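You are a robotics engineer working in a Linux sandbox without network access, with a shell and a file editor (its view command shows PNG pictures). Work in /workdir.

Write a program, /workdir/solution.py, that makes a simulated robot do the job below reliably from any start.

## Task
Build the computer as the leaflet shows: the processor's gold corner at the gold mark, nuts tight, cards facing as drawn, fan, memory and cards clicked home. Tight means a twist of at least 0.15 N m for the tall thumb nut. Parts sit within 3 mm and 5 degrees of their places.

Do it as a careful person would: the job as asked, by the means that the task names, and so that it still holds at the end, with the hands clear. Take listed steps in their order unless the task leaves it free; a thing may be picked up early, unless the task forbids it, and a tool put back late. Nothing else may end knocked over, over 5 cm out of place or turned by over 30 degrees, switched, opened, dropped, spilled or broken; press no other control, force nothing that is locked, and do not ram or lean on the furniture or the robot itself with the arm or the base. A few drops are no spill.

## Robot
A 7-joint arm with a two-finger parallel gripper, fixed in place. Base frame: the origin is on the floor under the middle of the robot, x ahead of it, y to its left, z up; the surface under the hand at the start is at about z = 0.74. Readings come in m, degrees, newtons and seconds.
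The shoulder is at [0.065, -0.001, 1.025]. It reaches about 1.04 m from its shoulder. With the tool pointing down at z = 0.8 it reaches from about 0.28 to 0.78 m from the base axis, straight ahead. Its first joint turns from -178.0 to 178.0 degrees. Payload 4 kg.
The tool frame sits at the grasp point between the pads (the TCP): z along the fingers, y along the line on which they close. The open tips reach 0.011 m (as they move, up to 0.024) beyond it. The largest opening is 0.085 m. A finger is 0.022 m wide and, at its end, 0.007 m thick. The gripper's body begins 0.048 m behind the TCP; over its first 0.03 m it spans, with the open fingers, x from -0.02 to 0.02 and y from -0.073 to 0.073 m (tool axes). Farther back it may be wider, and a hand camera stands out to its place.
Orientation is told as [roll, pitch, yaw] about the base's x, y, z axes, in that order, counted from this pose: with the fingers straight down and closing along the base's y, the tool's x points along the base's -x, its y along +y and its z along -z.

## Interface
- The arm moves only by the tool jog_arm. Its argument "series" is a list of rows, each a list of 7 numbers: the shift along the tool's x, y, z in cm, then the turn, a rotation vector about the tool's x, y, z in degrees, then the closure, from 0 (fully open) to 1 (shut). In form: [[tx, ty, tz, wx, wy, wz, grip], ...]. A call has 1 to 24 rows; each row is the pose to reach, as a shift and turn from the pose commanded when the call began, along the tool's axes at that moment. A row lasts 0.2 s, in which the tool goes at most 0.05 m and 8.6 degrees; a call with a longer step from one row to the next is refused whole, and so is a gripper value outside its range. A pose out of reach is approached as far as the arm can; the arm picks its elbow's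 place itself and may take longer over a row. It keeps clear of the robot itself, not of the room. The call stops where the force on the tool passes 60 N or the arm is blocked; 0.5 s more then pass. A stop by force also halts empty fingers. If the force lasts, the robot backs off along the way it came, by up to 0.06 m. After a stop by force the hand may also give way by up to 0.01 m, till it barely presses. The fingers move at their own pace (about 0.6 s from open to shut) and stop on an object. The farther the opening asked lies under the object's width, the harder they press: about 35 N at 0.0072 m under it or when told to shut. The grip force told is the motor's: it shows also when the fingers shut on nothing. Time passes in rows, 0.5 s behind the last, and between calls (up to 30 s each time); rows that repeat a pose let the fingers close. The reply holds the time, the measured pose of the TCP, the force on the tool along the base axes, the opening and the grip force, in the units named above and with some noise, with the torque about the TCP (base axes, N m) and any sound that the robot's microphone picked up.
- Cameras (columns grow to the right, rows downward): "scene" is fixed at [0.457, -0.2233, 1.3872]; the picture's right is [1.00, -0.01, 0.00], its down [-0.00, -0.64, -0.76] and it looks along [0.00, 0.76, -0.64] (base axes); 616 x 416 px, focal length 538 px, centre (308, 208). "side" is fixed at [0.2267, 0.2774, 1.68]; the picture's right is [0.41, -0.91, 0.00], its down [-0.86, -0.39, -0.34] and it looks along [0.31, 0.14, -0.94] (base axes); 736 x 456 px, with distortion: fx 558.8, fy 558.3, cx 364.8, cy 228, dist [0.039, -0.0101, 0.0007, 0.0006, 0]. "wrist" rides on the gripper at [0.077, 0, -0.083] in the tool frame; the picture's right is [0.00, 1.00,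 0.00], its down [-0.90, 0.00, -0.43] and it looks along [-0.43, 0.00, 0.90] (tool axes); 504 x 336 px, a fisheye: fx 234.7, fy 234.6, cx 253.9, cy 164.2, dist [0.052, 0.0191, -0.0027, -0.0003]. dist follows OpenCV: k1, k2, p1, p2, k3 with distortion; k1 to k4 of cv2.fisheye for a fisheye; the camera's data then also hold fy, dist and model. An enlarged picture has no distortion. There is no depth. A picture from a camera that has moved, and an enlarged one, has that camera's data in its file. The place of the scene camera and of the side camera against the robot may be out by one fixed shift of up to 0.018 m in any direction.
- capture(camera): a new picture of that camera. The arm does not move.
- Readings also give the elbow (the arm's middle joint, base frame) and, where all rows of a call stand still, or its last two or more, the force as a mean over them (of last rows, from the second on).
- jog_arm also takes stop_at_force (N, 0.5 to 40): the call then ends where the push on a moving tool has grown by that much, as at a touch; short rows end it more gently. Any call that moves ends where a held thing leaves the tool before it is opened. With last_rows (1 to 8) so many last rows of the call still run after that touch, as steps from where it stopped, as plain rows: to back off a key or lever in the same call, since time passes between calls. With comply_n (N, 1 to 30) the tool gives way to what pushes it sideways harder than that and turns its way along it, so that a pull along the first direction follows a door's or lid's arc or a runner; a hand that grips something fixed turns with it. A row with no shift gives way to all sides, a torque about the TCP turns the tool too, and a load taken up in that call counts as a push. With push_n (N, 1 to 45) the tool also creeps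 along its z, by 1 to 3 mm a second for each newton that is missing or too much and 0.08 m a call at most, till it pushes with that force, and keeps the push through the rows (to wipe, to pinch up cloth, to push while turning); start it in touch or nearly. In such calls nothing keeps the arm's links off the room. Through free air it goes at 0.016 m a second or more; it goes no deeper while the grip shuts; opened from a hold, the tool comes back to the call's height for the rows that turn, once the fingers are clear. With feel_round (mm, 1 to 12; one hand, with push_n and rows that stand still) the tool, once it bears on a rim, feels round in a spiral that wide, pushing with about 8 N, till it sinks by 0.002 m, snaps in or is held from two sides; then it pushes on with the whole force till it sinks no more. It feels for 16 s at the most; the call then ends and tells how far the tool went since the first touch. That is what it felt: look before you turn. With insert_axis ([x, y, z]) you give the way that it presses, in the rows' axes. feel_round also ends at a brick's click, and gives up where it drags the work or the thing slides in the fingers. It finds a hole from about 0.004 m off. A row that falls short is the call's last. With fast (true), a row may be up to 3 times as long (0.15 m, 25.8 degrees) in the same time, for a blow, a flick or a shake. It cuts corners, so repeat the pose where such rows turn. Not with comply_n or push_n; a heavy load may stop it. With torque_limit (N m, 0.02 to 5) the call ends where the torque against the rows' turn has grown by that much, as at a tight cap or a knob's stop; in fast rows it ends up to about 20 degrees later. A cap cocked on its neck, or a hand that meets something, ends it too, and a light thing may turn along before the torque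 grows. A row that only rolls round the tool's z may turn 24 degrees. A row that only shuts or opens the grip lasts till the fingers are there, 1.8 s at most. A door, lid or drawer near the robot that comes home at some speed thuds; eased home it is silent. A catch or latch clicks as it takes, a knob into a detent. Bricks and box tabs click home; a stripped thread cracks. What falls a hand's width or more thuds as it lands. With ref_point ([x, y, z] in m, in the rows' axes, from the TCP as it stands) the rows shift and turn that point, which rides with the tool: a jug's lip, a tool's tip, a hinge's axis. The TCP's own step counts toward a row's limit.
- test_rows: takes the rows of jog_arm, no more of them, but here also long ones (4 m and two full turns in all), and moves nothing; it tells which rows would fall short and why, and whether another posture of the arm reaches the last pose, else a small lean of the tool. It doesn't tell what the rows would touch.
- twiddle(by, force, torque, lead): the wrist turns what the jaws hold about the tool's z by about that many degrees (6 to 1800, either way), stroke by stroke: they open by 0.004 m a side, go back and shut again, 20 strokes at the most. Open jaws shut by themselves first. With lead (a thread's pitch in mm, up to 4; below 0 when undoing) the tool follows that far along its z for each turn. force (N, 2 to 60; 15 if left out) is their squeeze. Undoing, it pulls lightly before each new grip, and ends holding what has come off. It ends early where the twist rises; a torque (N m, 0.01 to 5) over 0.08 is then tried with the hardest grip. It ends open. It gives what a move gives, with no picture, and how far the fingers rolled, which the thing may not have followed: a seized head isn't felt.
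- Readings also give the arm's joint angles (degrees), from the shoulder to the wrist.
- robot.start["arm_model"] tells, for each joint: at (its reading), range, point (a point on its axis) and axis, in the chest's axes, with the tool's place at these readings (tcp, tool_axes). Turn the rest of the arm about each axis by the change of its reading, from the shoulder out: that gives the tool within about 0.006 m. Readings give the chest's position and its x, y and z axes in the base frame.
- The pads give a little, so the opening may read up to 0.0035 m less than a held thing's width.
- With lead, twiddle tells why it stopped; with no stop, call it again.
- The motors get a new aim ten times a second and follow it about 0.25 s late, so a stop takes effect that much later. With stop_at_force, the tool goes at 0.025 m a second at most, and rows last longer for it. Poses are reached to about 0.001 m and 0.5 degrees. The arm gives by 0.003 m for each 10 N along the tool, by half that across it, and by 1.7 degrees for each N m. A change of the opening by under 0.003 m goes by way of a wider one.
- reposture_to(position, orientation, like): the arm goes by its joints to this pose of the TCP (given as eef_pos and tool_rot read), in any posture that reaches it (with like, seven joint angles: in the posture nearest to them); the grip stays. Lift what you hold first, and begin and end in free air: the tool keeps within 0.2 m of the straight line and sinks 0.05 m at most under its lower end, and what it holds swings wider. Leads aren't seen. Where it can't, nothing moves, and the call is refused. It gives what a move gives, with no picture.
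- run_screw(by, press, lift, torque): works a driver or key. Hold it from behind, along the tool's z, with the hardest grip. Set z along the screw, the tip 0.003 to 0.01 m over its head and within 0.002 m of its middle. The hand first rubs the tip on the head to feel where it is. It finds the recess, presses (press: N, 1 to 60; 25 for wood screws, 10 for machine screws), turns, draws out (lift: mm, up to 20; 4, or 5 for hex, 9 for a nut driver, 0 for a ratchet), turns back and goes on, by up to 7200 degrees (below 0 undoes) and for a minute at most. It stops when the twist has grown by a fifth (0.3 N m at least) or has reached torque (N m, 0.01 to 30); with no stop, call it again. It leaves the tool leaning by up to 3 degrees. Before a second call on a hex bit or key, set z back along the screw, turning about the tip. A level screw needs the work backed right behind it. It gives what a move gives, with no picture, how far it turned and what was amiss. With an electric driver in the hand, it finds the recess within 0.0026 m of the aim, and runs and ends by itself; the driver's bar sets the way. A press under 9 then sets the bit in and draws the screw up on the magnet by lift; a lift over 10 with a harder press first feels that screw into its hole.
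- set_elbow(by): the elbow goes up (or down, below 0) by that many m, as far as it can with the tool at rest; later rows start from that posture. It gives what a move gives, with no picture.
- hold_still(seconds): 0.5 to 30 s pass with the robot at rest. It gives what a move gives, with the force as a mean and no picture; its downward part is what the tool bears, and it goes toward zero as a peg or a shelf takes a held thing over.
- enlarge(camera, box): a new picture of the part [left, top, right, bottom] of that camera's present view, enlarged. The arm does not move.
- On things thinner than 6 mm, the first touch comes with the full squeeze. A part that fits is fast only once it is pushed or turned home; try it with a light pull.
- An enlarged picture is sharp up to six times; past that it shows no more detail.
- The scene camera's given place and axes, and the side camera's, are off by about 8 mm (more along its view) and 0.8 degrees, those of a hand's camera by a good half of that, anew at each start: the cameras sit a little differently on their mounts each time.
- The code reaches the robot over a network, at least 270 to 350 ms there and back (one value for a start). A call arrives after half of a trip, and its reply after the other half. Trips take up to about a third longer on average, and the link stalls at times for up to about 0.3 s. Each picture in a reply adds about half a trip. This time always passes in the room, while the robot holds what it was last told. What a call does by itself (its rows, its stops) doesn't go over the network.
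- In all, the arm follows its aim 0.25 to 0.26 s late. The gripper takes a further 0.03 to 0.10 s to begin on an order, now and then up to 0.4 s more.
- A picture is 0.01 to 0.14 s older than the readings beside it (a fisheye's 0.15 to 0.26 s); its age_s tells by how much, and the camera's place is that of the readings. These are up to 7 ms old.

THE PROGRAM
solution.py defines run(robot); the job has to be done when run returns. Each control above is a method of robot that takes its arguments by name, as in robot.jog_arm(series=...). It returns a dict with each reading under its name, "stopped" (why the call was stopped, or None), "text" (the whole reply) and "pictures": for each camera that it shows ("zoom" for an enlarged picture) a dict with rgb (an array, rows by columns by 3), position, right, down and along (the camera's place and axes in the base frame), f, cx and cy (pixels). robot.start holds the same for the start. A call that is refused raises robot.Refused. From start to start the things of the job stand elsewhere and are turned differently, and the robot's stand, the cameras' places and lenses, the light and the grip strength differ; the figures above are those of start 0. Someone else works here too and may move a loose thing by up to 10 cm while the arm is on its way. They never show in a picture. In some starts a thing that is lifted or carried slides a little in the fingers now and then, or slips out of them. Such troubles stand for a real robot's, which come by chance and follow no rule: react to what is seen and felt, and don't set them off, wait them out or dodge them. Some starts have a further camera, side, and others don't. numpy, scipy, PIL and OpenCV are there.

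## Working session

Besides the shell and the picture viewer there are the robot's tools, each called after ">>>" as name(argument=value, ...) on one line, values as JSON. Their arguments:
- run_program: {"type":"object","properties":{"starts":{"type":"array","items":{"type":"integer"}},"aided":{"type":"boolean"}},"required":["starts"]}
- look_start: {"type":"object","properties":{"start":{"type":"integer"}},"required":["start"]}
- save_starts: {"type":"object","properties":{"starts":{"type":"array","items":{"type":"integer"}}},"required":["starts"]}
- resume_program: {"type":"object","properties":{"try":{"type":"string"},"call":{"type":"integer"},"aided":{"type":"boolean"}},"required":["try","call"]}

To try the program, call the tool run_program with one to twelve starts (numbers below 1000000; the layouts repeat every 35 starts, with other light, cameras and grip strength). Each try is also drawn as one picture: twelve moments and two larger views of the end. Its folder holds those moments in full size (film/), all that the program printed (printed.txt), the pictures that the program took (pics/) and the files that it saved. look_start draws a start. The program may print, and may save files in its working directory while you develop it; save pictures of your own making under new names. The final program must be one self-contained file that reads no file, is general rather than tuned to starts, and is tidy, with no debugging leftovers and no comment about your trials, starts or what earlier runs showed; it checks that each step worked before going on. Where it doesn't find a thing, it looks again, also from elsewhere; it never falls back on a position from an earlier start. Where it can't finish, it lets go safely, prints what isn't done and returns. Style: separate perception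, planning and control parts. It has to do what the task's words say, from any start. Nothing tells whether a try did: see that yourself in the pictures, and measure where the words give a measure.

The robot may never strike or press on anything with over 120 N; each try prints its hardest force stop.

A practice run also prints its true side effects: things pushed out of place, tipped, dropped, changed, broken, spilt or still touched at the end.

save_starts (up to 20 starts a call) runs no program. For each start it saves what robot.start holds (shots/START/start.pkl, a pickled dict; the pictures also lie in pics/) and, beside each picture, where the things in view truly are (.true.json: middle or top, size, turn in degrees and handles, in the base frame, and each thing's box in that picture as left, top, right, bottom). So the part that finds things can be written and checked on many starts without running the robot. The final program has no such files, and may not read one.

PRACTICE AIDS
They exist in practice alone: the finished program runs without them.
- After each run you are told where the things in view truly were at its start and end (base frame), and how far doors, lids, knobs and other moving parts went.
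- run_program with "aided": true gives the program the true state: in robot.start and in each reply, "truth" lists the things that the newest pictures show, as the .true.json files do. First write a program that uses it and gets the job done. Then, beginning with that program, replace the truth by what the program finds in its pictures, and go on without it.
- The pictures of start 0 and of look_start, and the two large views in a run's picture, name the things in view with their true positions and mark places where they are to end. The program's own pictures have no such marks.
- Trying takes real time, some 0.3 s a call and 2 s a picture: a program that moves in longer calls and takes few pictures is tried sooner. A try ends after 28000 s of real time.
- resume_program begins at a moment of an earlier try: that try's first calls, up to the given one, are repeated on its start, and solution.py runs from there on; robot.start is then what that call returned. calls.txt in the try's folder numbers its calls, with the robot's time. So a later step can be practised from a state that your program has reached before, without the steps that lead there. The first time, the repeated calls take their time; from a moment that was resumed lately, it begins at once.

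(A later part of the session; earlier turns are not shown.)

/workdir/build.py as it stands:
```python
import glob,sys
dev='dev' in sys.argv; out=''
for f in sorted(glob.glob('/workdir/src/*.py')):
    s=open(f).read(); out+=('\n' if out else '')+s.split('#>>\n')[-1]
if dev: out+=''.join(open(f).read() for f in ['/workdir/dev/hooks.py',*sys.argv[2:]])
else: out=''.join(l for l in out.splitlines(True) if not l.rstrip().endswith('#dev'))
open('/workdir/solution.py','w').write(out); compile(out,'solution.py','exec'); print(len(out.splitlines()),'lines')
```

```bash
        transfer.held = inv(nudge(gap(tool, arm.pose) * [1, 0, 1, 0, 1, 0])) @ transfer.held
        self.load, self.width = transfer, arm.opening
        self.bench.parts.remove(part)

    def holds(self):
        return self.load is not None and self.arm.opening > self.width - max(2.5, self.width / 3)

    def tool_at(self, height, aside=(0, 0)):
        """The tool's pose that has the load this high over its goal, and this far aside."""
        load = self.load
        pose = raised(load.goal.pose @ shift(*np.r_[aside, 0] @ (turn('z', -yaw_of(load.goal.pose)) @ load.goal.pose)[:3, :3]), height)
        return self.arm.reach.leaned(pose @ inv(load.held), apply(pose, load.part.kind.foot))

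    def height(self):
        """How far over its goal the load is, if it hasn't slid in the fingers."""
        middle = self.load.part.shape.middle
        return (apply(self.carried, middle) - apply(self.load.goal.pose, middle))[2]

    def bring(self):
        """Carries the load over its goal, and checks there where the board is."""
        arm, load, bench = self.arm, self.load, self.bench
        if self.travel(self.tool_at(load.goal.fit.hover + 4)):
            arm.move(raised(arm.aim, 6), step=2)
        if not self.holds():
            raise Setback(f'the {load.part.kind.name} is no longer in the fingers')
        if load.goal.is_seat:
            seat = inv(bench.board) @ load.goal.pose
            view = self.scout.eye.look(apply(load.goal.pose, load.part.kind.foot), 90)
            self.scout.track_board([view], [Thing(load.part.shape, self.carried)])
            load.goal.pose = bench.board @ seat

    def tap(self, aside, start):
        """Lowers the load from the start's height till it rests on something; returns how high that is."""
        arm = self.arm
        if start is not None:
            arm.follow([self.tool_at(start, aside)], step=1, stop_at_force=6)
        arm.follow([self.tool_at(-5, aside)], step=.5, stop_at_force=3.5)
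        note('tap', np.array(aside), gap(self.load.goal.pose, self.carried), arm.force)  #dev
        return self.height()

    def comes_up(self, height):
        """Tries to lift the load by this much with a light pull; returns whether it came."""
        stuck = self.arm.follow([raised(self.arm.aim, height)], step=1, stop_at_force=7)
        if stuck:
            self.arm.ease()
        return not stuck

    def put(self):
        """Brings the load into its goal by feel: it taps around till it drops in, or pushes till it clicks."""
        arm, load, fit = self.arm, self.load, self.load.goal.fit
        off, angle = load.part.kind.misfit(load.goal.pose, self.carried)
        in_place = (fit.push or load.part.kind is NUT) and norm(off[:2]) < 1.5 and off[2] < 6.5 and angle < 4
        if not in_place:
            self.bring()
        arm.sounds, heights = '', {}
        start = None if in_place else max(fit.hover - 1.5, self.height() - 5.5)
        for aside in self.PUSHES if fit.push else self.TAPS:
            if heights and max(heights.values()) - min(heights.values()) > fit.rim:
                aside = min(heights, key=heights.get)
            heights[aside] = height = self.tap(aside, start)
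            if fit.push:
                arm.press(fit.push)
            if height < max(fit.caught, max(heights.values()) - fit.rim) or 'snap' in arm.sounds:
                return
            start = max(fit.hover - 2, max(heights.values()) + 3)
            if not self.comes_up(start - self.height()) and fit.push:
                return
        raise Setback(f'the {load.part.kind.name} does not go into its place')

    def tighten(self):
        """Runs the nut that the fingers hold down its stud until it is tight."""
        arm, seat = self.arm, self.load.goal.pose
        self.let_go(False)
        for _ in range(6):
            stopped = arm.command('twiddle', by=1080, force=15, torque=self.TWIST, lead=self.PITCH)
            note('twiddle', (arm.pose[:3, 3] - seat[:3, 3]), tilt_of(arm.pose), arm.reply['fingers rolled'], stopped)  #dev
            twist = re.search(r'([\d.]+) N m', stopped or '')
            if stopped and ('torque asked for' in stopped or twist and float(twist[1]) >= .18):
                return
            if stopped:
                break
            arm.move(arm.reach.leaned(arm.reach.facing(np.r_[seat[:2, 3], arm.pose[2, 3]], arm.joints[6])), step=2)
        raise Setback('the nut does not come tight')

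    def let_go(self, open_fingers=True):
        """Leaves the load where it is."""
        load = self.load
        self.bench.parts.append(replace(load.part, pose=self.carried, merit=load.part.merit * self.holds()))
        self.load = None
        if open_fingers:
            self.arm.grip(load.release)

    def deliver(self, transfer):
        """Takes the part to its goal, fastens it there if that is its seat, and withdraws. Returns the part."""
        self.take(transfer)
        practice(self)  #dev
        self.put()
        if transfer.goal.is_seat and transfer.part.kind is NUT:
            self.tighten()
        else:
            self.let_go()
        part = self.bench.parts[-1]
        part.pose, part.seated = transfer.goal.pose, transfer.goal.is_seat
        self.rise()
        return part

    def withdraw(self):
        """Gets the hand empty and clear after a setback. What it holds goes back to where it came from."""
        arm, load = self.arm, self.load
        arm.ease()
        if self.holds() and norm(gap(load.part.pose, self.carried)[:3]) > 4:
            load.goal = Place(load.part.pose, IN_HOLDER if self.bench.on_stand(load.part) else IN_THE_OPEN)
            with suppress(Setback):
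                self.put()
            with suppress(Setback):
                arm.follow([raised(arm.aim, -60)], step=1, stop_at_force=3)
        if self.load:
            self.let_go(self.holds())
        arm.follow([arm.reach.drawn_in(raised(arm.aim, max(0, self.clear_height(arm.aim) - arm.aim[2, 3])))], step=4)
        arm.straighten()


# ----------------------------------------------------------------- the job

def card_seats(kind, colour):
    return [(kind, shift(x, y, SLOT_TOP - 5) @ turn('z', 90 * (width > length)) @ shift(*-kind.foot))
            for x, y, length, width in SLOTS[colour][0]]


def leaflet_steps(mark):
    """The parts in the leaflet's order, each with its seat on the board."""
    memory = sorted(card_seats(MEMORY, 'white'), key=lambda step: (step[1][0, 3] > 0, abs(step[1][0, 3])))
    return [(PROCESSOR, raised(mark, 26.5 - BOARD_TOP)), (SINK, raised(SOCKET, 29.5)),
            *((NUT, raised(STUDS[k], 72.2)) for k in (0, 2, 1, 3)), (FAN, raised(SOCKET, 68.5)), *memory,
            *card_seats(RED, 'red'), *card_seats(BLUE, 'blue'),
            *card_seats(YELLOW, 'yellow'), *card_seats(PURPLE, 'purple')]


def free_spots(scout, planner):
    """A few empty places on the mat where the planner's part would be handy."""
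    bench, radius = scout.bench, planner.part.shape.radius + 5
    places = lattice((-260, -170, 0), (-120, 95, 0), 15)
    places = np.r_[places, lattice((-120, -160, 0), (100, -130, 0), 15)]
    places = places[(planner.relief.at(places, int(radius)) == 0) & (MAT.solids[0].distance(places - [0, 0, 100]) < 100)]
    room = sum(planner.relief.at(places, margin) <= 0 for margin in (30, 45, 60, 75))
    places = apply(bench.mat, places)
    places = places[np.argsort(abs(norm((places - planner.reach.shoulder)[:, :2], axis=1) - 500) / 60 - room)]
    views, spots = scout.tile_views([bench.on_mat(places[0])]) if len(places) else [], []
    for place in places:
        if all(norm(place - spot) > 40 for spot in spots) and looks_empty(views, place, radius):
            spots.append(place)
    note('spots', [bench.on_mat(s) for s in spots[:3]])  #dev
    return spots[:3]


def advance(scout, hand, kind, seat, variety):
    """Brings a part of this kind one move nearer to the seat. Returns whether it is now in it."""
    bench = scout.bench
    planner = Planner(hand.arm.reach, bench, scout.find(kind), variety)
    transfer = (planner.first_move(planner.stages(bench.board @ seat, []))
                or planner.first_move(planner.stages(bench.board @ seat, free_spots(scout, planner))))
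    if not transfer:
        raise Setback(f'there is no way to take the {kind.name}')
    note('plan', PINCHES[kind].index(transfer.pinch), 'lean', 180 - tilt_of(transfer.part.pose @ inv(transfer.held)), 180 - tilt_of(transfer.goal.pose @ inv(transfer.held)), 'to', bench.on_mat(transfer.goal.pose[:3, 3]), tilt_of(transfer.goal.pose), 'area', transfer.pinch.grasp(inv(transfer.held)[None])[0])  #dev
    part = hand.deliver(transfer)
    if part.seated:
        scout.confirm(part)
    return part.seated


def install(scout, hand, kind, seat):
    """Fits one part, trying again after setbacks. Returns whether it is done."""
    setbacks = 0
    for _ in range(14):
        try:
            if advance(scout, hand, kind, seat, 10. * setbacks):
                return True
        except Setback as setback:
            print(f'Setback with the {kind.name}: {setback}.')
            note('SETBACK', setback)  #dev
            setbacks += 1
            with suppress(Setback):
                hand.withdraw()
                if setbacks % 2 == 0:
                    scout.find_board_again()
            if setbacks == 7:
                break
    return False


def run(robot):
    robot = watch(robot)  #dev
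    arm = Arm(robot)
    scout = Scout(robot, arm)
    WATCH.update(scout=scout, arm=arm)  #dev
    for spin in (0, 20, 40):
        try:
            steps = leaflet_steps(scout.find_board(spin))
            scout.survey([kind for kind, _ in steps])
            break
        except Setback as setback:
            print(f'Setback while looking round: {setback}.')
    else:
        print('Nothing is done: the board could not be made out.')
        return
    hand = Hand(arm, scout)
    WATCH.update(hand=hand)  #dev
    steps = choose(steps)  #dev
    for done, (kind, seat) in enumerate(steps):
        note('==', kind.name)  #dev
        if not install(scout, hand, kind, seat):
            if WATCH.get('go on'): note('FAILED', kind.name); continue  #dev
            print('Not done:', ', '.join(kind.name for kind, _ in steps[done:]))
            return
    WATCH['save']()  #dev
    print('The computer is built.')
E
python - <<'E'
s=open('/workdir/src/a_geometry.py').read()
s=s.replace("from copy import copy\n","import re\nfrom contextlib import suppress\nfrom copy import copy\n")
open('/workdir/src/a_geometry.py','w').write(s)
s=open('/workdir/src/b_kit.py').read()
s=s.replace("    seated: bool = False\n","    seated: bool = False\n    handled: bool = False\n")
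open('/workdir/src/b_kit.py','w').write(s)
E
cat > dev/hooks.py <<'E'

# ---- development hooks
import pickle as _pk, time as _tm, os as _os, random as _rnd
WATCH = {}
_LOG = open('log.txt', 'w', buffering=1)
np.set_printoptions(precision=1, suppress=True, linewidth=250)
def _fmt(x):
    if isinstance(x, (float, np.floating)): return f'{x:.2f}'
    if isinstance(x, str): return x.replace('\n', '; ')[:300]
    return str(x)
def note(*a):
    print(f"[{WATCH.get('n', 0)} {WATCH.get('t', 0):.0f}s]", *map(_fmt, a), file=_LOG)
def check(part):
    T = [t for t in WATCH.get('truth') or () if part.kind.name in t['name']]
    if T:
        t = min(T, key=lambda t: norm(1000 * np.array(t['centre']) - part.middle))
        note('  true off', part.middle - 1000 * np.array(t['centre']), 'tilt', tilt_of(part.pose), t['tilt'])
def practice(hand): pass
def choose(steps): return steps
def watch(robot):
    _os.makedirs('shots', exist_ok=True)
    class W:
        start, Refused = robot.start, robot.Refused
        def __getattr__(s, k):
            def call(**kw):
                r = getattr(robot, k)(**kw); WATCH['n'] = WATCH.get('n', 0) + 1; WATCH['t'] = r.get('time_s', WATCH.get('t', 0))
                if r.get('heard'): note('  heard', r['heard'])
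                if r.get('stopped') and 'as much as was asked' not in r['stopped'] and k != 'twiddle': note('  stopped', k, r['stopped'])
                if k == 'enlarge' and 'scout' in WATCH:
                    h, sc = WATCH.get('hand'), WATCH['scout']; L = h and h.load; b = sc.bench; WATCH['truth'] = r.get('truth')
                    _pk.dump(dict(pic=r['pictures']['zoom'], HE=sc.eye.correction, mount=sc.eye.mount, opening=WATCH['arm'].opening, board=b.board, mat=b.mat, truth=r.get('truth'),
                                  load=L and (L.part.kind.name, L.held, L.pinch.width), parts=[(p.kind.name, p.pose, p.seated, p.merit) for p in b.parts],
                                  stands=[(p.kind.name, p.pose) for p in b.stands]), open(f"shots/{WATCH['n']}.pkl", 'wb'))
                    if L and r.get('truth'):
                        T = WATCH['arm'].pose; m = apply(T @ L.held, L.part.kind.shape.middle)
                        t = min(r['truth'], key=lambda t: norm(1000 * np.array(t['centre']) - m))
                        note('  in hand', t['name'][:6], T[:3, :3].T @ (1000 * np.array(t['centre']) - m), 'tilt', t['tilt'], tilt_of(T @ L.held))
                return r
            return call
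    WATCH['save'] = lambda: print('time', WATCH['t'], 'calls', WATCH['n'], 'cpu', round(_tm.process_time()))
    return W()
START = int(_os.getcwd().split('start')[-1].split('_')[0]) if 'start' in _os.getcwd() else -1
E
sed -i 's/^from d2_parts import \*$/from g_job import */; s/^import d1_board,d2_parts$/import d1_board,d2_parts,e2_grips,g_job,f_arm/; s/for _m in (d1_board,d2_parts)/for _m in (d1_board,d2_parts,e2_grips,g_job,f_arm)/' dev/sh.py
cat > dev/t34.py <<'E'
from t30 import *
import json
def bench_for(run,S):
    b=Bench(S['board']); first=shot(run,[n for n in ids(run) if n>28][0]).S
    for k,P,s,h in first['parts']:
        if k in KINDS and KINDS[k].stand and tilt_of(P)<5: b.stands.append(Part(KINDS[k],P))
    b.parts=[Part(KINDS[k],P,seated=s) for k,P,s,h in S['parts'] if k in KINDS]
    return b
def reach_for(run):
    s=int(run.split('start')[1]); return Reach(pickle.load(open(f'/workdir/shots/{s%35}/start.pkl','rb')))
def fit(i):
    run,k,ns,c=D[i]; vs=[shot(run,n) for n in ns]; B,floors,fix,parts=known(run,vs[0])
    vs=[v.screened(floors,-.5).screened([Thing(SOCKETS,B),*fix],1).screened(parts,2.5) for v in vs[1::2]]
    xy=apply(inv(B),c)[:2]; return search(vs,k,scatter(k,Relief(B,floors+fix+parts),(xy-15,xy+15),10000)).pose
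def one(i):
    run,k,ns,c=D[i]; b=bench_for(run,shot(run,ns[0]).S); P=POSES[i]; t0=time.time()
    if k is NUT:
        way=np.cross(UP,P[:3,2]) if tilt_of(P)>5 else b.board[:3,1]; P=P@turn('z',np.degrees(np.arctan2(*(way@P[:3,1::-1])))-90)
    part=Part(k,P); b.parts.append(part); R=reach_for(run)
    seats=[s for kk,s in leaflet_steps(raised(SOCKET,BOARD_TOP)) if kk is k and not any(p.seated and norm(p.pose[:3,3]-(b.board@s)[:3,3])<5 for p in b.parts)]
    txt=f'{i} {k.name[:4]} t{tilt_of(P):.0f}'
    for step in range(4):
        pl=Planner(R,b,part); spots=[apply(b.mat,[x,y,0]) for x,y in ((-190,-130),(-200,-70),(-170,60))]
        tr=pl.first_move(pl.stages(b.board@seats[0],[])) or pl.first_move(pl.stages(b.board@seats[0],spots))
        if not tr: txt+=' NONE'; break
        txt+=f" | p{PINCHES[k].index(tr.pinch)} {180-tilt_of(part.pose@inv(tr.held)):.0f}>{180-tilt_of(tr.goal.pose@inv(tr.held)):.0f} a{tr.pinch.grasp(inv(tr.held)[None])[0]:.0f} "+('seat' if tr.goal.is_seat else '%.0f,%.0f t%.0f'%(*b.on_mat(tr.goal.pose[:3,3]),tilt_of(tr.goal.pose)))
        if tr.goal.is_seat: break
        part.pose=tr.goal.pose
    return txt+f' {time.time()-t0:.1f}s'
if not os.path.exists('/workdir/dev/poses.npy'):
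    with Pool(2) as P: np.save('/workdir/dev/poses.npy',P.map(fit,range(len(D))))
POSES=np.load('/workdir/dev/poses.npy')
if __name__=='__main__':
    with Pool(2) as P:
        for r in P.imap(one,[int(a) for a in sys.argv[1:]] or range(len(D))): print(r)
E
time python dev/t34.py
```

```text
0 blue t103 | p1 28>75 a46 219,65 t0 | p0 0>0 a442 seat 0.5s
1 blue t77 | p1 22>55 a90 182,66 t0 | p0 0>0 a442 seat 0.8s
2 blue t114 NONE 0.1s
3 blue t82 | p1 17>65 a154 256,65 t0 | p0 0>0 a442 seat 0.9s
4 blue t81 | p1 11>70 a110 256,65 t0 | p0 5>5 a444 seat 0.9s
5 blue t106 | p1 46>60 a73 219,65 t0 | p0 0>0 a442 seat 1.8s
6 fan t1 | p0 1>0 a156 seat 0.1s
7 fan t5 | p0 5>0 a156 seat 0.2s
8 fan t2 | p0 2>0 a156 seat 0.1s
9 fan t0 | p0 0>0 a156 seat 0.1s
10 fan t9 | p0 9>0 a156 seat 0.3s
11 fan t34 | p0 24>10 a155 seat 0.2s
12 heat t3 | p1 3>0 a338 seat 0.1s
13 heat t13 | p1 13>0 a338 seat 0.1smultiprocessing.pool.RemoteTraceback: 
"""
Traceback (most recent call last):
  File "/workdir/dev/t34.py", line 24, in one
    tr=pl.first_move(pl.stages(b.board@seats[0],[])) or pl.first_move(pl.stages(b.board@seats[0],spots))
                                       ~~~~~^^^
IndexError: list index out of range
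"""

The above exception was the direct cause of the following exception:

Traceback (most recent call last):
  File "/workdir/dev/t34.py", line 35, in <module>
    for r in P.imap(one,[int(a) for a in sys.argv[1:]] or range(len(D))): print(r)
             ~~~~~~^^^^^^^^^^^^^^^^^^^^^^^^^^^^^^^^^^^^^^^^^^^^^^^^^^^^^
IndexError: list index out of range

real	0m43.209s
user	1m17.517s
sys	0m1.753s
```

```bash
cd /workdir && ls && wc -l src/* dev/hooks.py && cat build.py
```

```text
__pycache__
build.py
dev
exp
mont.py
pics
runs
shots
solution.py
src
start0
v
      0 src/__pycache__
    205 src/a_geometry.py
    178 src/b_kit.py
    160 src/c_fit.py
     84 src/d1_board.py
    184 src/d2_parts.py
    264 src/e2_grips.py
    100 src/e_plan.py
    108 src/f_arm.py
    432 src/g_job.py
     42 dev/hooks.py
   1757 totalwc: src/__pycache__: Is a directory
```

```bash
cd /workdir && cat src/a_geometry.py src/b_kit.py
```

```text
"""Builds the computer that the leaflet shows.

Lengths are in mm and angles in degrees. Poses are 4 x 4 matrices in the
robot's base frame. The file has five parts: geometry, the kit's shapes,
perception, planning and control; the job itself is at the end.
"""
import re
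from contextlib import suppress
from copy import copy
from dataclasses import dataclass, replace
from functools import cache, cached_property
from itertools import islice, product

import cv2
import numpy as np
from scipy.optimize import least_squares
from scipy.spatial.transform import Rotation


class Setback(Exception):
    """A step did not work as expected; it may be tried again."""


# ---------------------------------------------------------------- geometry

UP = np.array([0., 0., 1.])
norm = np.linalg.norm


def unit(v):
    return v / (norm(v, axis=-1, keepdims=True) + 1e-12)


def wrap(angle, period=360):
    return (angle + period / 2) % period - period / 2


def frame(place=(0, 0, 0), axes=np.eye(3)):
    pose = np.zeros((*np.shape(place)[:-1], 4, 4))
    pose[..., :3, :3], pose[..., :3, 3], pose[..., 3, 3] = axes, place, 1
    return pose


def shift(x=0., y=0., z=0.):
    return frame((x, y, z))


def nudge(step):
    """The pose of a shift and a rotation vector, or the poses of many; the inverse of gap."""
    step = np.asarray(step, float)
    return frame(step[..., :3], Rotation.from_rotvec(step[..., 3:6], degrees=True).as_matrix())


def turn(axis, angle):
    return nudge(np.multiply.outer(angle, np.eye(6)[3 + 'xyz'.index(axis)]))


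def inv(pose):
    return frame(-pose[:3, :3].T @ pose[:3, 3], pose[:3, :3].T)


def apply(pose, points):
    """The points as the pose places them, or as each of many poses does."""
    place = pose[:, None, :3, 3] if pose.ndim > 2 else pose[:3, 3]
    return np.asarray(points, float) @ pose[..., :3, :3].swapaxes(-1, -2) + place


def about(pivot, motion):
    """The motion, made about this point instead of the origin."""
    return shift(*pivot) @ motion @ shift(*-np.asarray(pivot))


def gap(a, b):
    """Shift and rotation vector from pose a to pose b, in the axes of a."""
    d = inv(a) @ b
    return np.r_[d[:3, 3], Rotation.from_matrix(d[:3, :3]).as_rotvec(degrees=True)]


def raised(pose, height):
    return shift(z=height) @ pose


def yaw_of(pose):
    return np.degrees(np.arctan2(pose[1, 0], pose[0, 0]))


def tilt_of(pose):
    return np.degrees(np.arccos(np.clip(pose[2, 2], -1, 1)))


def lattice(low, high, step):
    """Points that fill the box between two corners, at most a step apart."""
    axes = [np.linspace(a, b, int(np.ceil((b - a) / step)) + 1) for a, b in zip(low, high)]
    return np.stack(np.meshgrid(*axes), -1).reshape(-1, len(axes))


class Solid:
    """A convex prism along z, with the edges and the paint that a camera can make out.

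    edges names them: t(op), b(ottom), s(ides). The sides of a smooth solid show only
    as its outline; rounding is the radius of the edges. A flat one is a mere marking.
    """

    def __init__(self, outline, z0, z1, paint=None, edges='tbs', smooth=False, rounding=0., flat=False):
        here = np.array(outline, float)
        count, there = len(here), np.roll(here, -1, 0)
        way = unit(there - here)
        side, up = np.c_[way[:, 1], -way[:, 0], np.zeros(count)], np.tile(UP, (count, 1))
        low, high = np.c_[here, np.full(count, z0)], np.c_[here, np.full(count, z1)]
        kinds = {'t': (high, np.roll(high, -1, 0), up, side, True),
                 'b': (low, np.roll(low, -1, 0), -up, side, True),
                 's': (low, high, side, np.roll(side, 1, 0), not smooth)}
        self.edges = [(*kinds[k][:4], np.full(count, kinds[k][4]), np.full(count, rounding * kinds[k][4]))
                      for k in edges]
        self.normals = np.r_[side, [UP, -UP]]
        self.levels = np.r_[(side * low).sum(1), z1, -z0]
        self.corners, self.paint, self.flat = np.r_[low, high], paint, flat

    def entry(self, eyes, rays, grown=0.):
        """After how many of its lengths each ray enters the solid; infinite if it misses."""
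        room = self.levels + grown - eyes @ self.normals.T
        rate = rays @ self.normals.T
        reach = room / np.where(rate == 0, 1e-12, rate)
        enter, leave = np.where(rate < 0, reach, 0).max(-1), np.where(rate >= 0, reach, np.inf).min(-1)
        return np.where(enter < leave, enter, np.inf)

    def distance(self, points):
        """A lower bound of the distance to each point; negative inside."""
        return (points @ self.normals.T - self.levels).max(-1)

    @cached_property
    def skin(self):
        """Points all over the solid's bounding box."""
        low, high = self.corners.min(0), self.corners.max(0)
        points = lattice(low, high, max(3, (high - low).max() / 20))
        return points[((points == low) | (points == high)).any(1)]


def box(x0, x1, y0, y1, z0, z1, paint=None, **options):
    x0, x1, y0, y1 = *sorted((x0, x1)), *sorted((y0, y1))
    return Solid([(x0, y0), (x1, y0), (x1, y1), (x0, y1)], z0, z1, paint, **options)


def slab(x, y, length, width, z0, z1, paint=None, **options):
    return box(x - length / 2, x + length / 2, y - width / 2, y + width / 2, z0, z1, paint, **options)


def cylinder(x, y, radius, z0, z1, paint=None, facets=32, **options):
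    a = np.arange(facets) * 2 * np.pi / facets
    return Solid(np.c_[x + radius * np.cos(a), y + radius * np.sin(a)], z0, z1, paint, smooth=True, **options)


def ring(x, y, radius, z, facets=24):
    return cylinder(x, y, radius, z - .1, z, facets=facets, edges='t', flat=True)


class Shape:
    """Solids together, with their edges cut into sample points."""

    def __init__(self, solids, step=1.):
        self.solids, self.step = solids, step
        self.bodies = [solid for solid in solids if not solid.flat]
        self.corners = np.concatenate([solid.corners for solid in self.bodies])
        self.size = np.ptp(self.corners, axis=0)
        self.middle = self.corners.min(0) + self.size / 2
        self.radius = norm(self.corners - self.middle, axis=1).max()

    @cached_property
    def skin(self):
        return np.concatenate([solid.skin for solid in self.bodies])

    @cached_property
    def edges(self):
        """For each edge point: its place and direction, its two faces, whether it is sharp, and its rounding."""
        start, end, *rest = (np.concatenate(column) for column in zip(*(e for s in self.solids for e in s.edges)))
        counts = np.maximum(1, norm(end - start, axis=1) // self.step).astype(int)
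        edge = np.repeat(np.arange(len(counts)), counts)
        share = np.concatenate([(np.arange(n) + .5) / n for n in counts])
        return start[edge] + (end - start)[edge] * share[:, None], unit(end - start)[edge], *(r[edge] for r in rest)

    def seen_from(self, eye):
        """The edge points that show from there, their directions, and how much each counts."""
        points, ways, face1, face2, sharp, rounding = self.edges
        sight = eye - points
        front1, front2 = (face1 * sight).sum(1) > 0, (face2 * sight).sum(1) > 0
        shown = (front1 != front2) | (front1 & front2 & sharp)
        for solid in self.bodies:
            shown[shown] = solid.entry(eye, -sight[shown], -.05) > 1
        outline, corner = (front1 != front2)[shown], (face1 + face2)[shown]
        broadside = np.cross(ways[shown], unit(sight[shown]))
        across = unit(broadside) * np.sign((broadside * corner).sum(1))[:, None]
        bulge = np.where(outline[:, None], across, unit(corner)) - corner
        return (points[shown] + rounding[shown, None] * bulge, ways[shown],
                np.where(outline, 1, .6) * norm(broadside, axis=1))


@dataclass(eq=False)
class Thing:
    """A shape somewhere."""
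    shape: Shape
    pose: np.ndarray

    @property
    def middle(self):
        return apply(self.pose, self.shape.middle)
from a_geometry import *
#>>

# --------------------------------------------------------- the kit's shapes
# The board's frame lies under its middle, x along the card slots and y towards the socket.
# A part's frame lies in the middle of its top (the heat sink's: of its plate), a card's front is -y.

@dataclass(frozen=True)
class Paint:
    """A colour as ranges of hue, saturation and value, and how much an area of it tells."""
    hue: tuple = (0, 360)
    saturation: tuple = (0, 1)
    value: tuple = (.1, 1)
    worth: float = 1.


GOLD, MARK = Paint((30, 75), (.22, 1), (.25, 1), 3), Paint((36, 62), (.45, 1), worth=3)
WHITE = Paint(saturation=(0, .25), value=(.45, 1))
DARK = Paint(value=(0, .33), saturation=(0, .5))
COPPER, ORANGE = Paint((5, 29), (.42, 1), worth=.5), Paint((5, 33), (.55, 1))

CORNERS = ((-1, -1), (1, -1), (1, 1), (-1, 1))
TABLE_TOP, BOARD_TOP, SLOT_TOP, STUD_TOP, HOLDER_TOP, PEDESTAL_TOP = -11., 18.2, 24.5, 37., 6.5, 10.
SOCKET = shift(0, 32)
STUDS = [SOCKET @ shift(36 * i, 36 * j) for i, j in CORNERS]
SLOTS = {  # colour: (x, y, length in x, length in y) of each slot, and its red, green and blue
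    'white': ([(x, 32, 7.85, 70.4) for x in (-66, -90, 66, 90)], (190, 185, 165)),
    'red': ([(-40, -38, 76.3, 7.85)], (150, 25, 35)),
    'yellow': ([(-62, -72, 32.4, 7.85)], (170, 135, 30)),
    'blue': ([(66, -38, 24.3, 7.85)], (30, 70, 140)),
    'purple': ([(66, -72, 28.3, 7.85)], (80, 40, 120))}
SOCKETS = Shape([slab(0, 32, 46.7, 46.7, BOARD_TOP, 22.9, edges='t'),
                 *(slab(*slot, BOARD_TOP, SLOT_TOP, edges='t') for slots, _ in SLOTS.values() for slot in slots)], 2.)
BOARD = Shape([*SOCKETS.solids, slab(0, 0, 199.6, 175.6, 16.6, BOARD_TOP, edges='t'),
               slab(0, 0, 214.8, 189.8, 0, 10, edges='')], 2.)
FITTINGS = Shape([slab(0, 80, 48, 8, BOARD_TOP, 28),
                  *(cylinder(*stud[:2, 3], radius, BOARD_TOP, top, facets=8)
                    for stud in STUDS for radius, top in ((3, STUD_TOP), (6, 26.5)))])
MAT = Shape([box(-280, 268, -190, 115, TABLE_TOP, 0, edges='t')], 4.)
BENCH_AREA = np.array([(-480, -215), (380, 200)])
BEHIND_MAT = shift(0, 150, TABLE_TOP) @ turn('x', -17)  # room is left there for the leaflet, which leans back
LEAFLET = Shape([box(-250, 300, 0, 150, 0, 340)])


@dataclass(eq=False)
class Kind:
    """A kind of part."""
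    name: str
    shape: Shape
    symmetry: float  # the least turn about z after which it is the same
    stand: Shape = None  # what it comes on, in its own frame
    contacts: Solid = None  # a card's tongue

    @property
    def height(self):
        return -self.shape.corners[:, 2].min()

    @property
    def perch(self):
        """How high its stand keeps it over the mat."""
        return -self.stand.corners[:, 2].min() - self.height if self.stand else 0.

    @cached_property
    def as_delivered(self):
        """A card with its holder; any other part by itself."""
        return replace(self, shape=Shape(self.shape.solids + self.stand.solids)) if self.contacts else self

    @property
    def foot(self):
        """The middle of its lower end."""
        return np.array([self.contacts.corners[:, 0].mean() if self.contacts else 0, 0, -self.height])

    def misfit(self, place, pose):
        """The shift and the angle by which the part at this pose is off from the place."""
        off, middle = inv(place) @ pose, self.shape.middle
        yaw = wrap(yaw_of(off), self.symmetry) if self.symmetry else 0
        return apply(off, middle) - middle, np.hypot(tilt_of(off), yaw)


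def card(name, paint, size, contacts, holder, fronts=(), marks=(), middle=0., rounding=0.):
    length, thickness, height = size
    tongue = slab(middle, 0, contacts, 1.6, -height - 5, -height, GOLD, edges='bs')
    solids = [slab(0, 0, length, thickness, -height, 0, paint, rounding=rounding), tongue,
              *(box(x0, x1, y, -thickness / 2, z0, z1, paint, rounding=r) for x0, x1, y, z0, z1, r in fronts),
              *(box(x0, x1, y - .1, y, z0, z1, mark, edges='', flat=True) for x0, x1, y, z0, z1, mark in marks)]
    return Kind(name, Shape(solids), 360 if marks or fronts else 180,
                Shape([slab(middle, 0, *holder, -height - HOLDER_TOP, -height, DARK, rounding=.6)]), tongue)


PROCESSOR = Kind('processor', Shape([
    slab(0, 0, 37.4, 37.4, -6.1, 0, rounding=.5), slab(0, 0, 32, 32, 0, .1, WHITE, edges='', flat=True),
    Solid([(-18.7, -18.7), (-2, -18.7), (-18.7, -2)], 0, .2, MARK, edges='', flat=True)]), 360,
    Shape([slab(0, 0, 20, 20, -6.1 - PEDESTAL_TOP, -6.1)]))
SINK = Kind('heat sink', Shape([slab(0, 0, 85.5, 85.5, -3, 0, COPPER), slab(0, 0, 49.6, 50, 0, 24, edges='t'),
                                *(ring(36 * i, 36 * j, 3.4, 0, 16) for i, j in CORNERS)], 1.5), 180)
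NUT = Kind('thumb nut', Shape([cylinder(0, 0, 11.1, -11.8, 0), cylinder(0, 0, 4.9, -28, -11.8, edges='s'),
                               cylinder(0, 0, 6.1, -42.7, -28)]), 0, Shape([slab(0, 0, 4, 4, -42.7, -34.7)]))
FAN = Kind('fan', Shape([slab(0, 0, 50.1, 50.1, -15, 0, ORANGE, rounding=2.2), ring(0, 0, 22.9, 0, 48),
                         cylinder(0, 0, 22, 0, .1, DARK, edges='', flat=True)]), 90)
MEMORY = card('memory module', Paint((155, 196), (.42, 1)), (67.7, 6, 25.5), 63, (77.2, 14.3), rounding=.9)
BLUE = card('blue flash drive', Paint((213, 232), (.45, 1)), (28, 8, 38.1), 17, (41, 24.3),
            marks=[(-10.2, 10.2, -4, -21.5, -5, WHITE)], rounding=.9)
RED = card('red graphics card', Paint((-45, 8), (.3, 1)), (109.7, 1.6, 52), 69, (93, 24.3),
           [(-45.9, 49.9, -11.8, -52, -2.2, 1.8)], [(x - 18, x + 18, -11.8, -43, -7, DARK) for x in (-25, 25)], -6)
PURPLE = card('purple radio card', Paint((238, 295), (.3, 1)), (29.8, 1.6, 32), 21, (45, 24.3),
              [(-8, 8, -4.8, -15, -3.1, .5), (-13, 13, -4.8, -32, -17.5, 0)], [(-8, 8, -4.8, -15, -3.1, None)])
YELLOW = card('yellow sound card', Paint((33, 58), (.55, 1)), (79.8, 1.6, 40), 25, (49, 24.3),
              [(-25.8, 33.2, -4.8, -21.7, -2.4, .3), (-34.5, 34.5, -6.8, -39.2, -26.7, 0)], middle=-12)


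@dataclass(eq=False)
class Part:
    """A part where it was last seen; merit tells how well it matched."""
    kind: Kind
    pose: np.ndarray
    merit: float = 1.
    seated: bool = False
    handled: bool = False

    @property
    def shape(self):
        return self.kind.shape

    @property
    def middle(self):
        return apply(self.pose, self.shape.middle)


# The hand, in the tool's frame.
FLIP = frame(axes=np.diag([-1., 1., -1.]))
WIDEST = 85.3


def tip_depth(opening):
    """How far the finger tips reach beyond the tool's point."""
    return np.interp(opening, [0, 8.6, 21, 34, 42, 51, 68, 85], [24.3, 24.6, 24.4, 23.5, 22.6, 20.9, 17.1, 11.1])


@cache
def hand_shape(opening):
    """The hand with its camera, which is the last solid."""
    tip, half = tip_depth(opening), opening / 2
    solids = [box(-38, 38, -45, 45, -260, -75), box(-20, 20, -73, 73, -80, -48)]
    for side in (-1, 1):
        solids += [box(-11, 11, side * half, side * (half + 7.5), tip - 38, tip),
                   box(-9, 9, side * half, side * (half + 13), tip - 38, tip - 6),
                   box(-15, 15, side * half, side * (half + 25), tip - 45, tip - 28),
                   box(-20, 20, side * (half - 8), side * (half / 2 + 46), -60, tip - 45)]
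    return Shape([*solids, box(30, 97, -22, 22, -125, -70)])


class Relief:
    """How high the things stand over each mm of the bench, in the mat's frame."""
    CORNER, CELLS = np.array([-600, -400]), np.array([1200, 800])

    def __init__(self, mat, things, heights=np.full(CELLS[::-1], TABLE_TOP, 'f4')):
        self.mat, self.heights, self.spread = mat, heights.copy(), {}
        for thing in things:
            pose = inv(mat) @ thing.pose
            for solid in thing.shape.bodies:
                cells = apply(pose, solid.corners)[:, :2] - self.CORNER
                low, high = (np.clip(c, 0, self.CELLS).astype(int) for c in (cells.min(0), cells.max(0) + 2))
                x, y = np.meshgrid(*map(np.arange, low + self.CORNER, high + self.CORNER))
                drop = solid.entry(apply(inv(pose), np.dstack([x, y, np.full(x.shape, 500)])), -pose[2, :3])
                patch = self.heights[low[1]:high[1], low[0]:high[0]]
                np.maximum(patch, 500 - drop, out=patch)

    def at(self, points, margin=0):
        """The greatest height within the margin of each point of the mat's frame."""
        if margin not in self.spread:
            self.spread[margin] = cv2.dilate(self.heights, np.ones((2 * margin + 1,) * 2, 'u1'))
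        column, row = (np.clip(points[..., k] - self.CORNER[k] + .5, 0, self.CELLS[k] - 1).astype('i4') for k in (0, 1))
        return self.spread[margin].take(row * self.CELLS[0] + column)

    def room(self, poses, points, margin):
        """For each pose of a cloud of points, how far it could sink before it came down on something."""
        points = apply(inv(self.mat) @ poses, points)
        return (points[..., 2] - self.at(points, margin)).min(-1, initial=np.inf)
```

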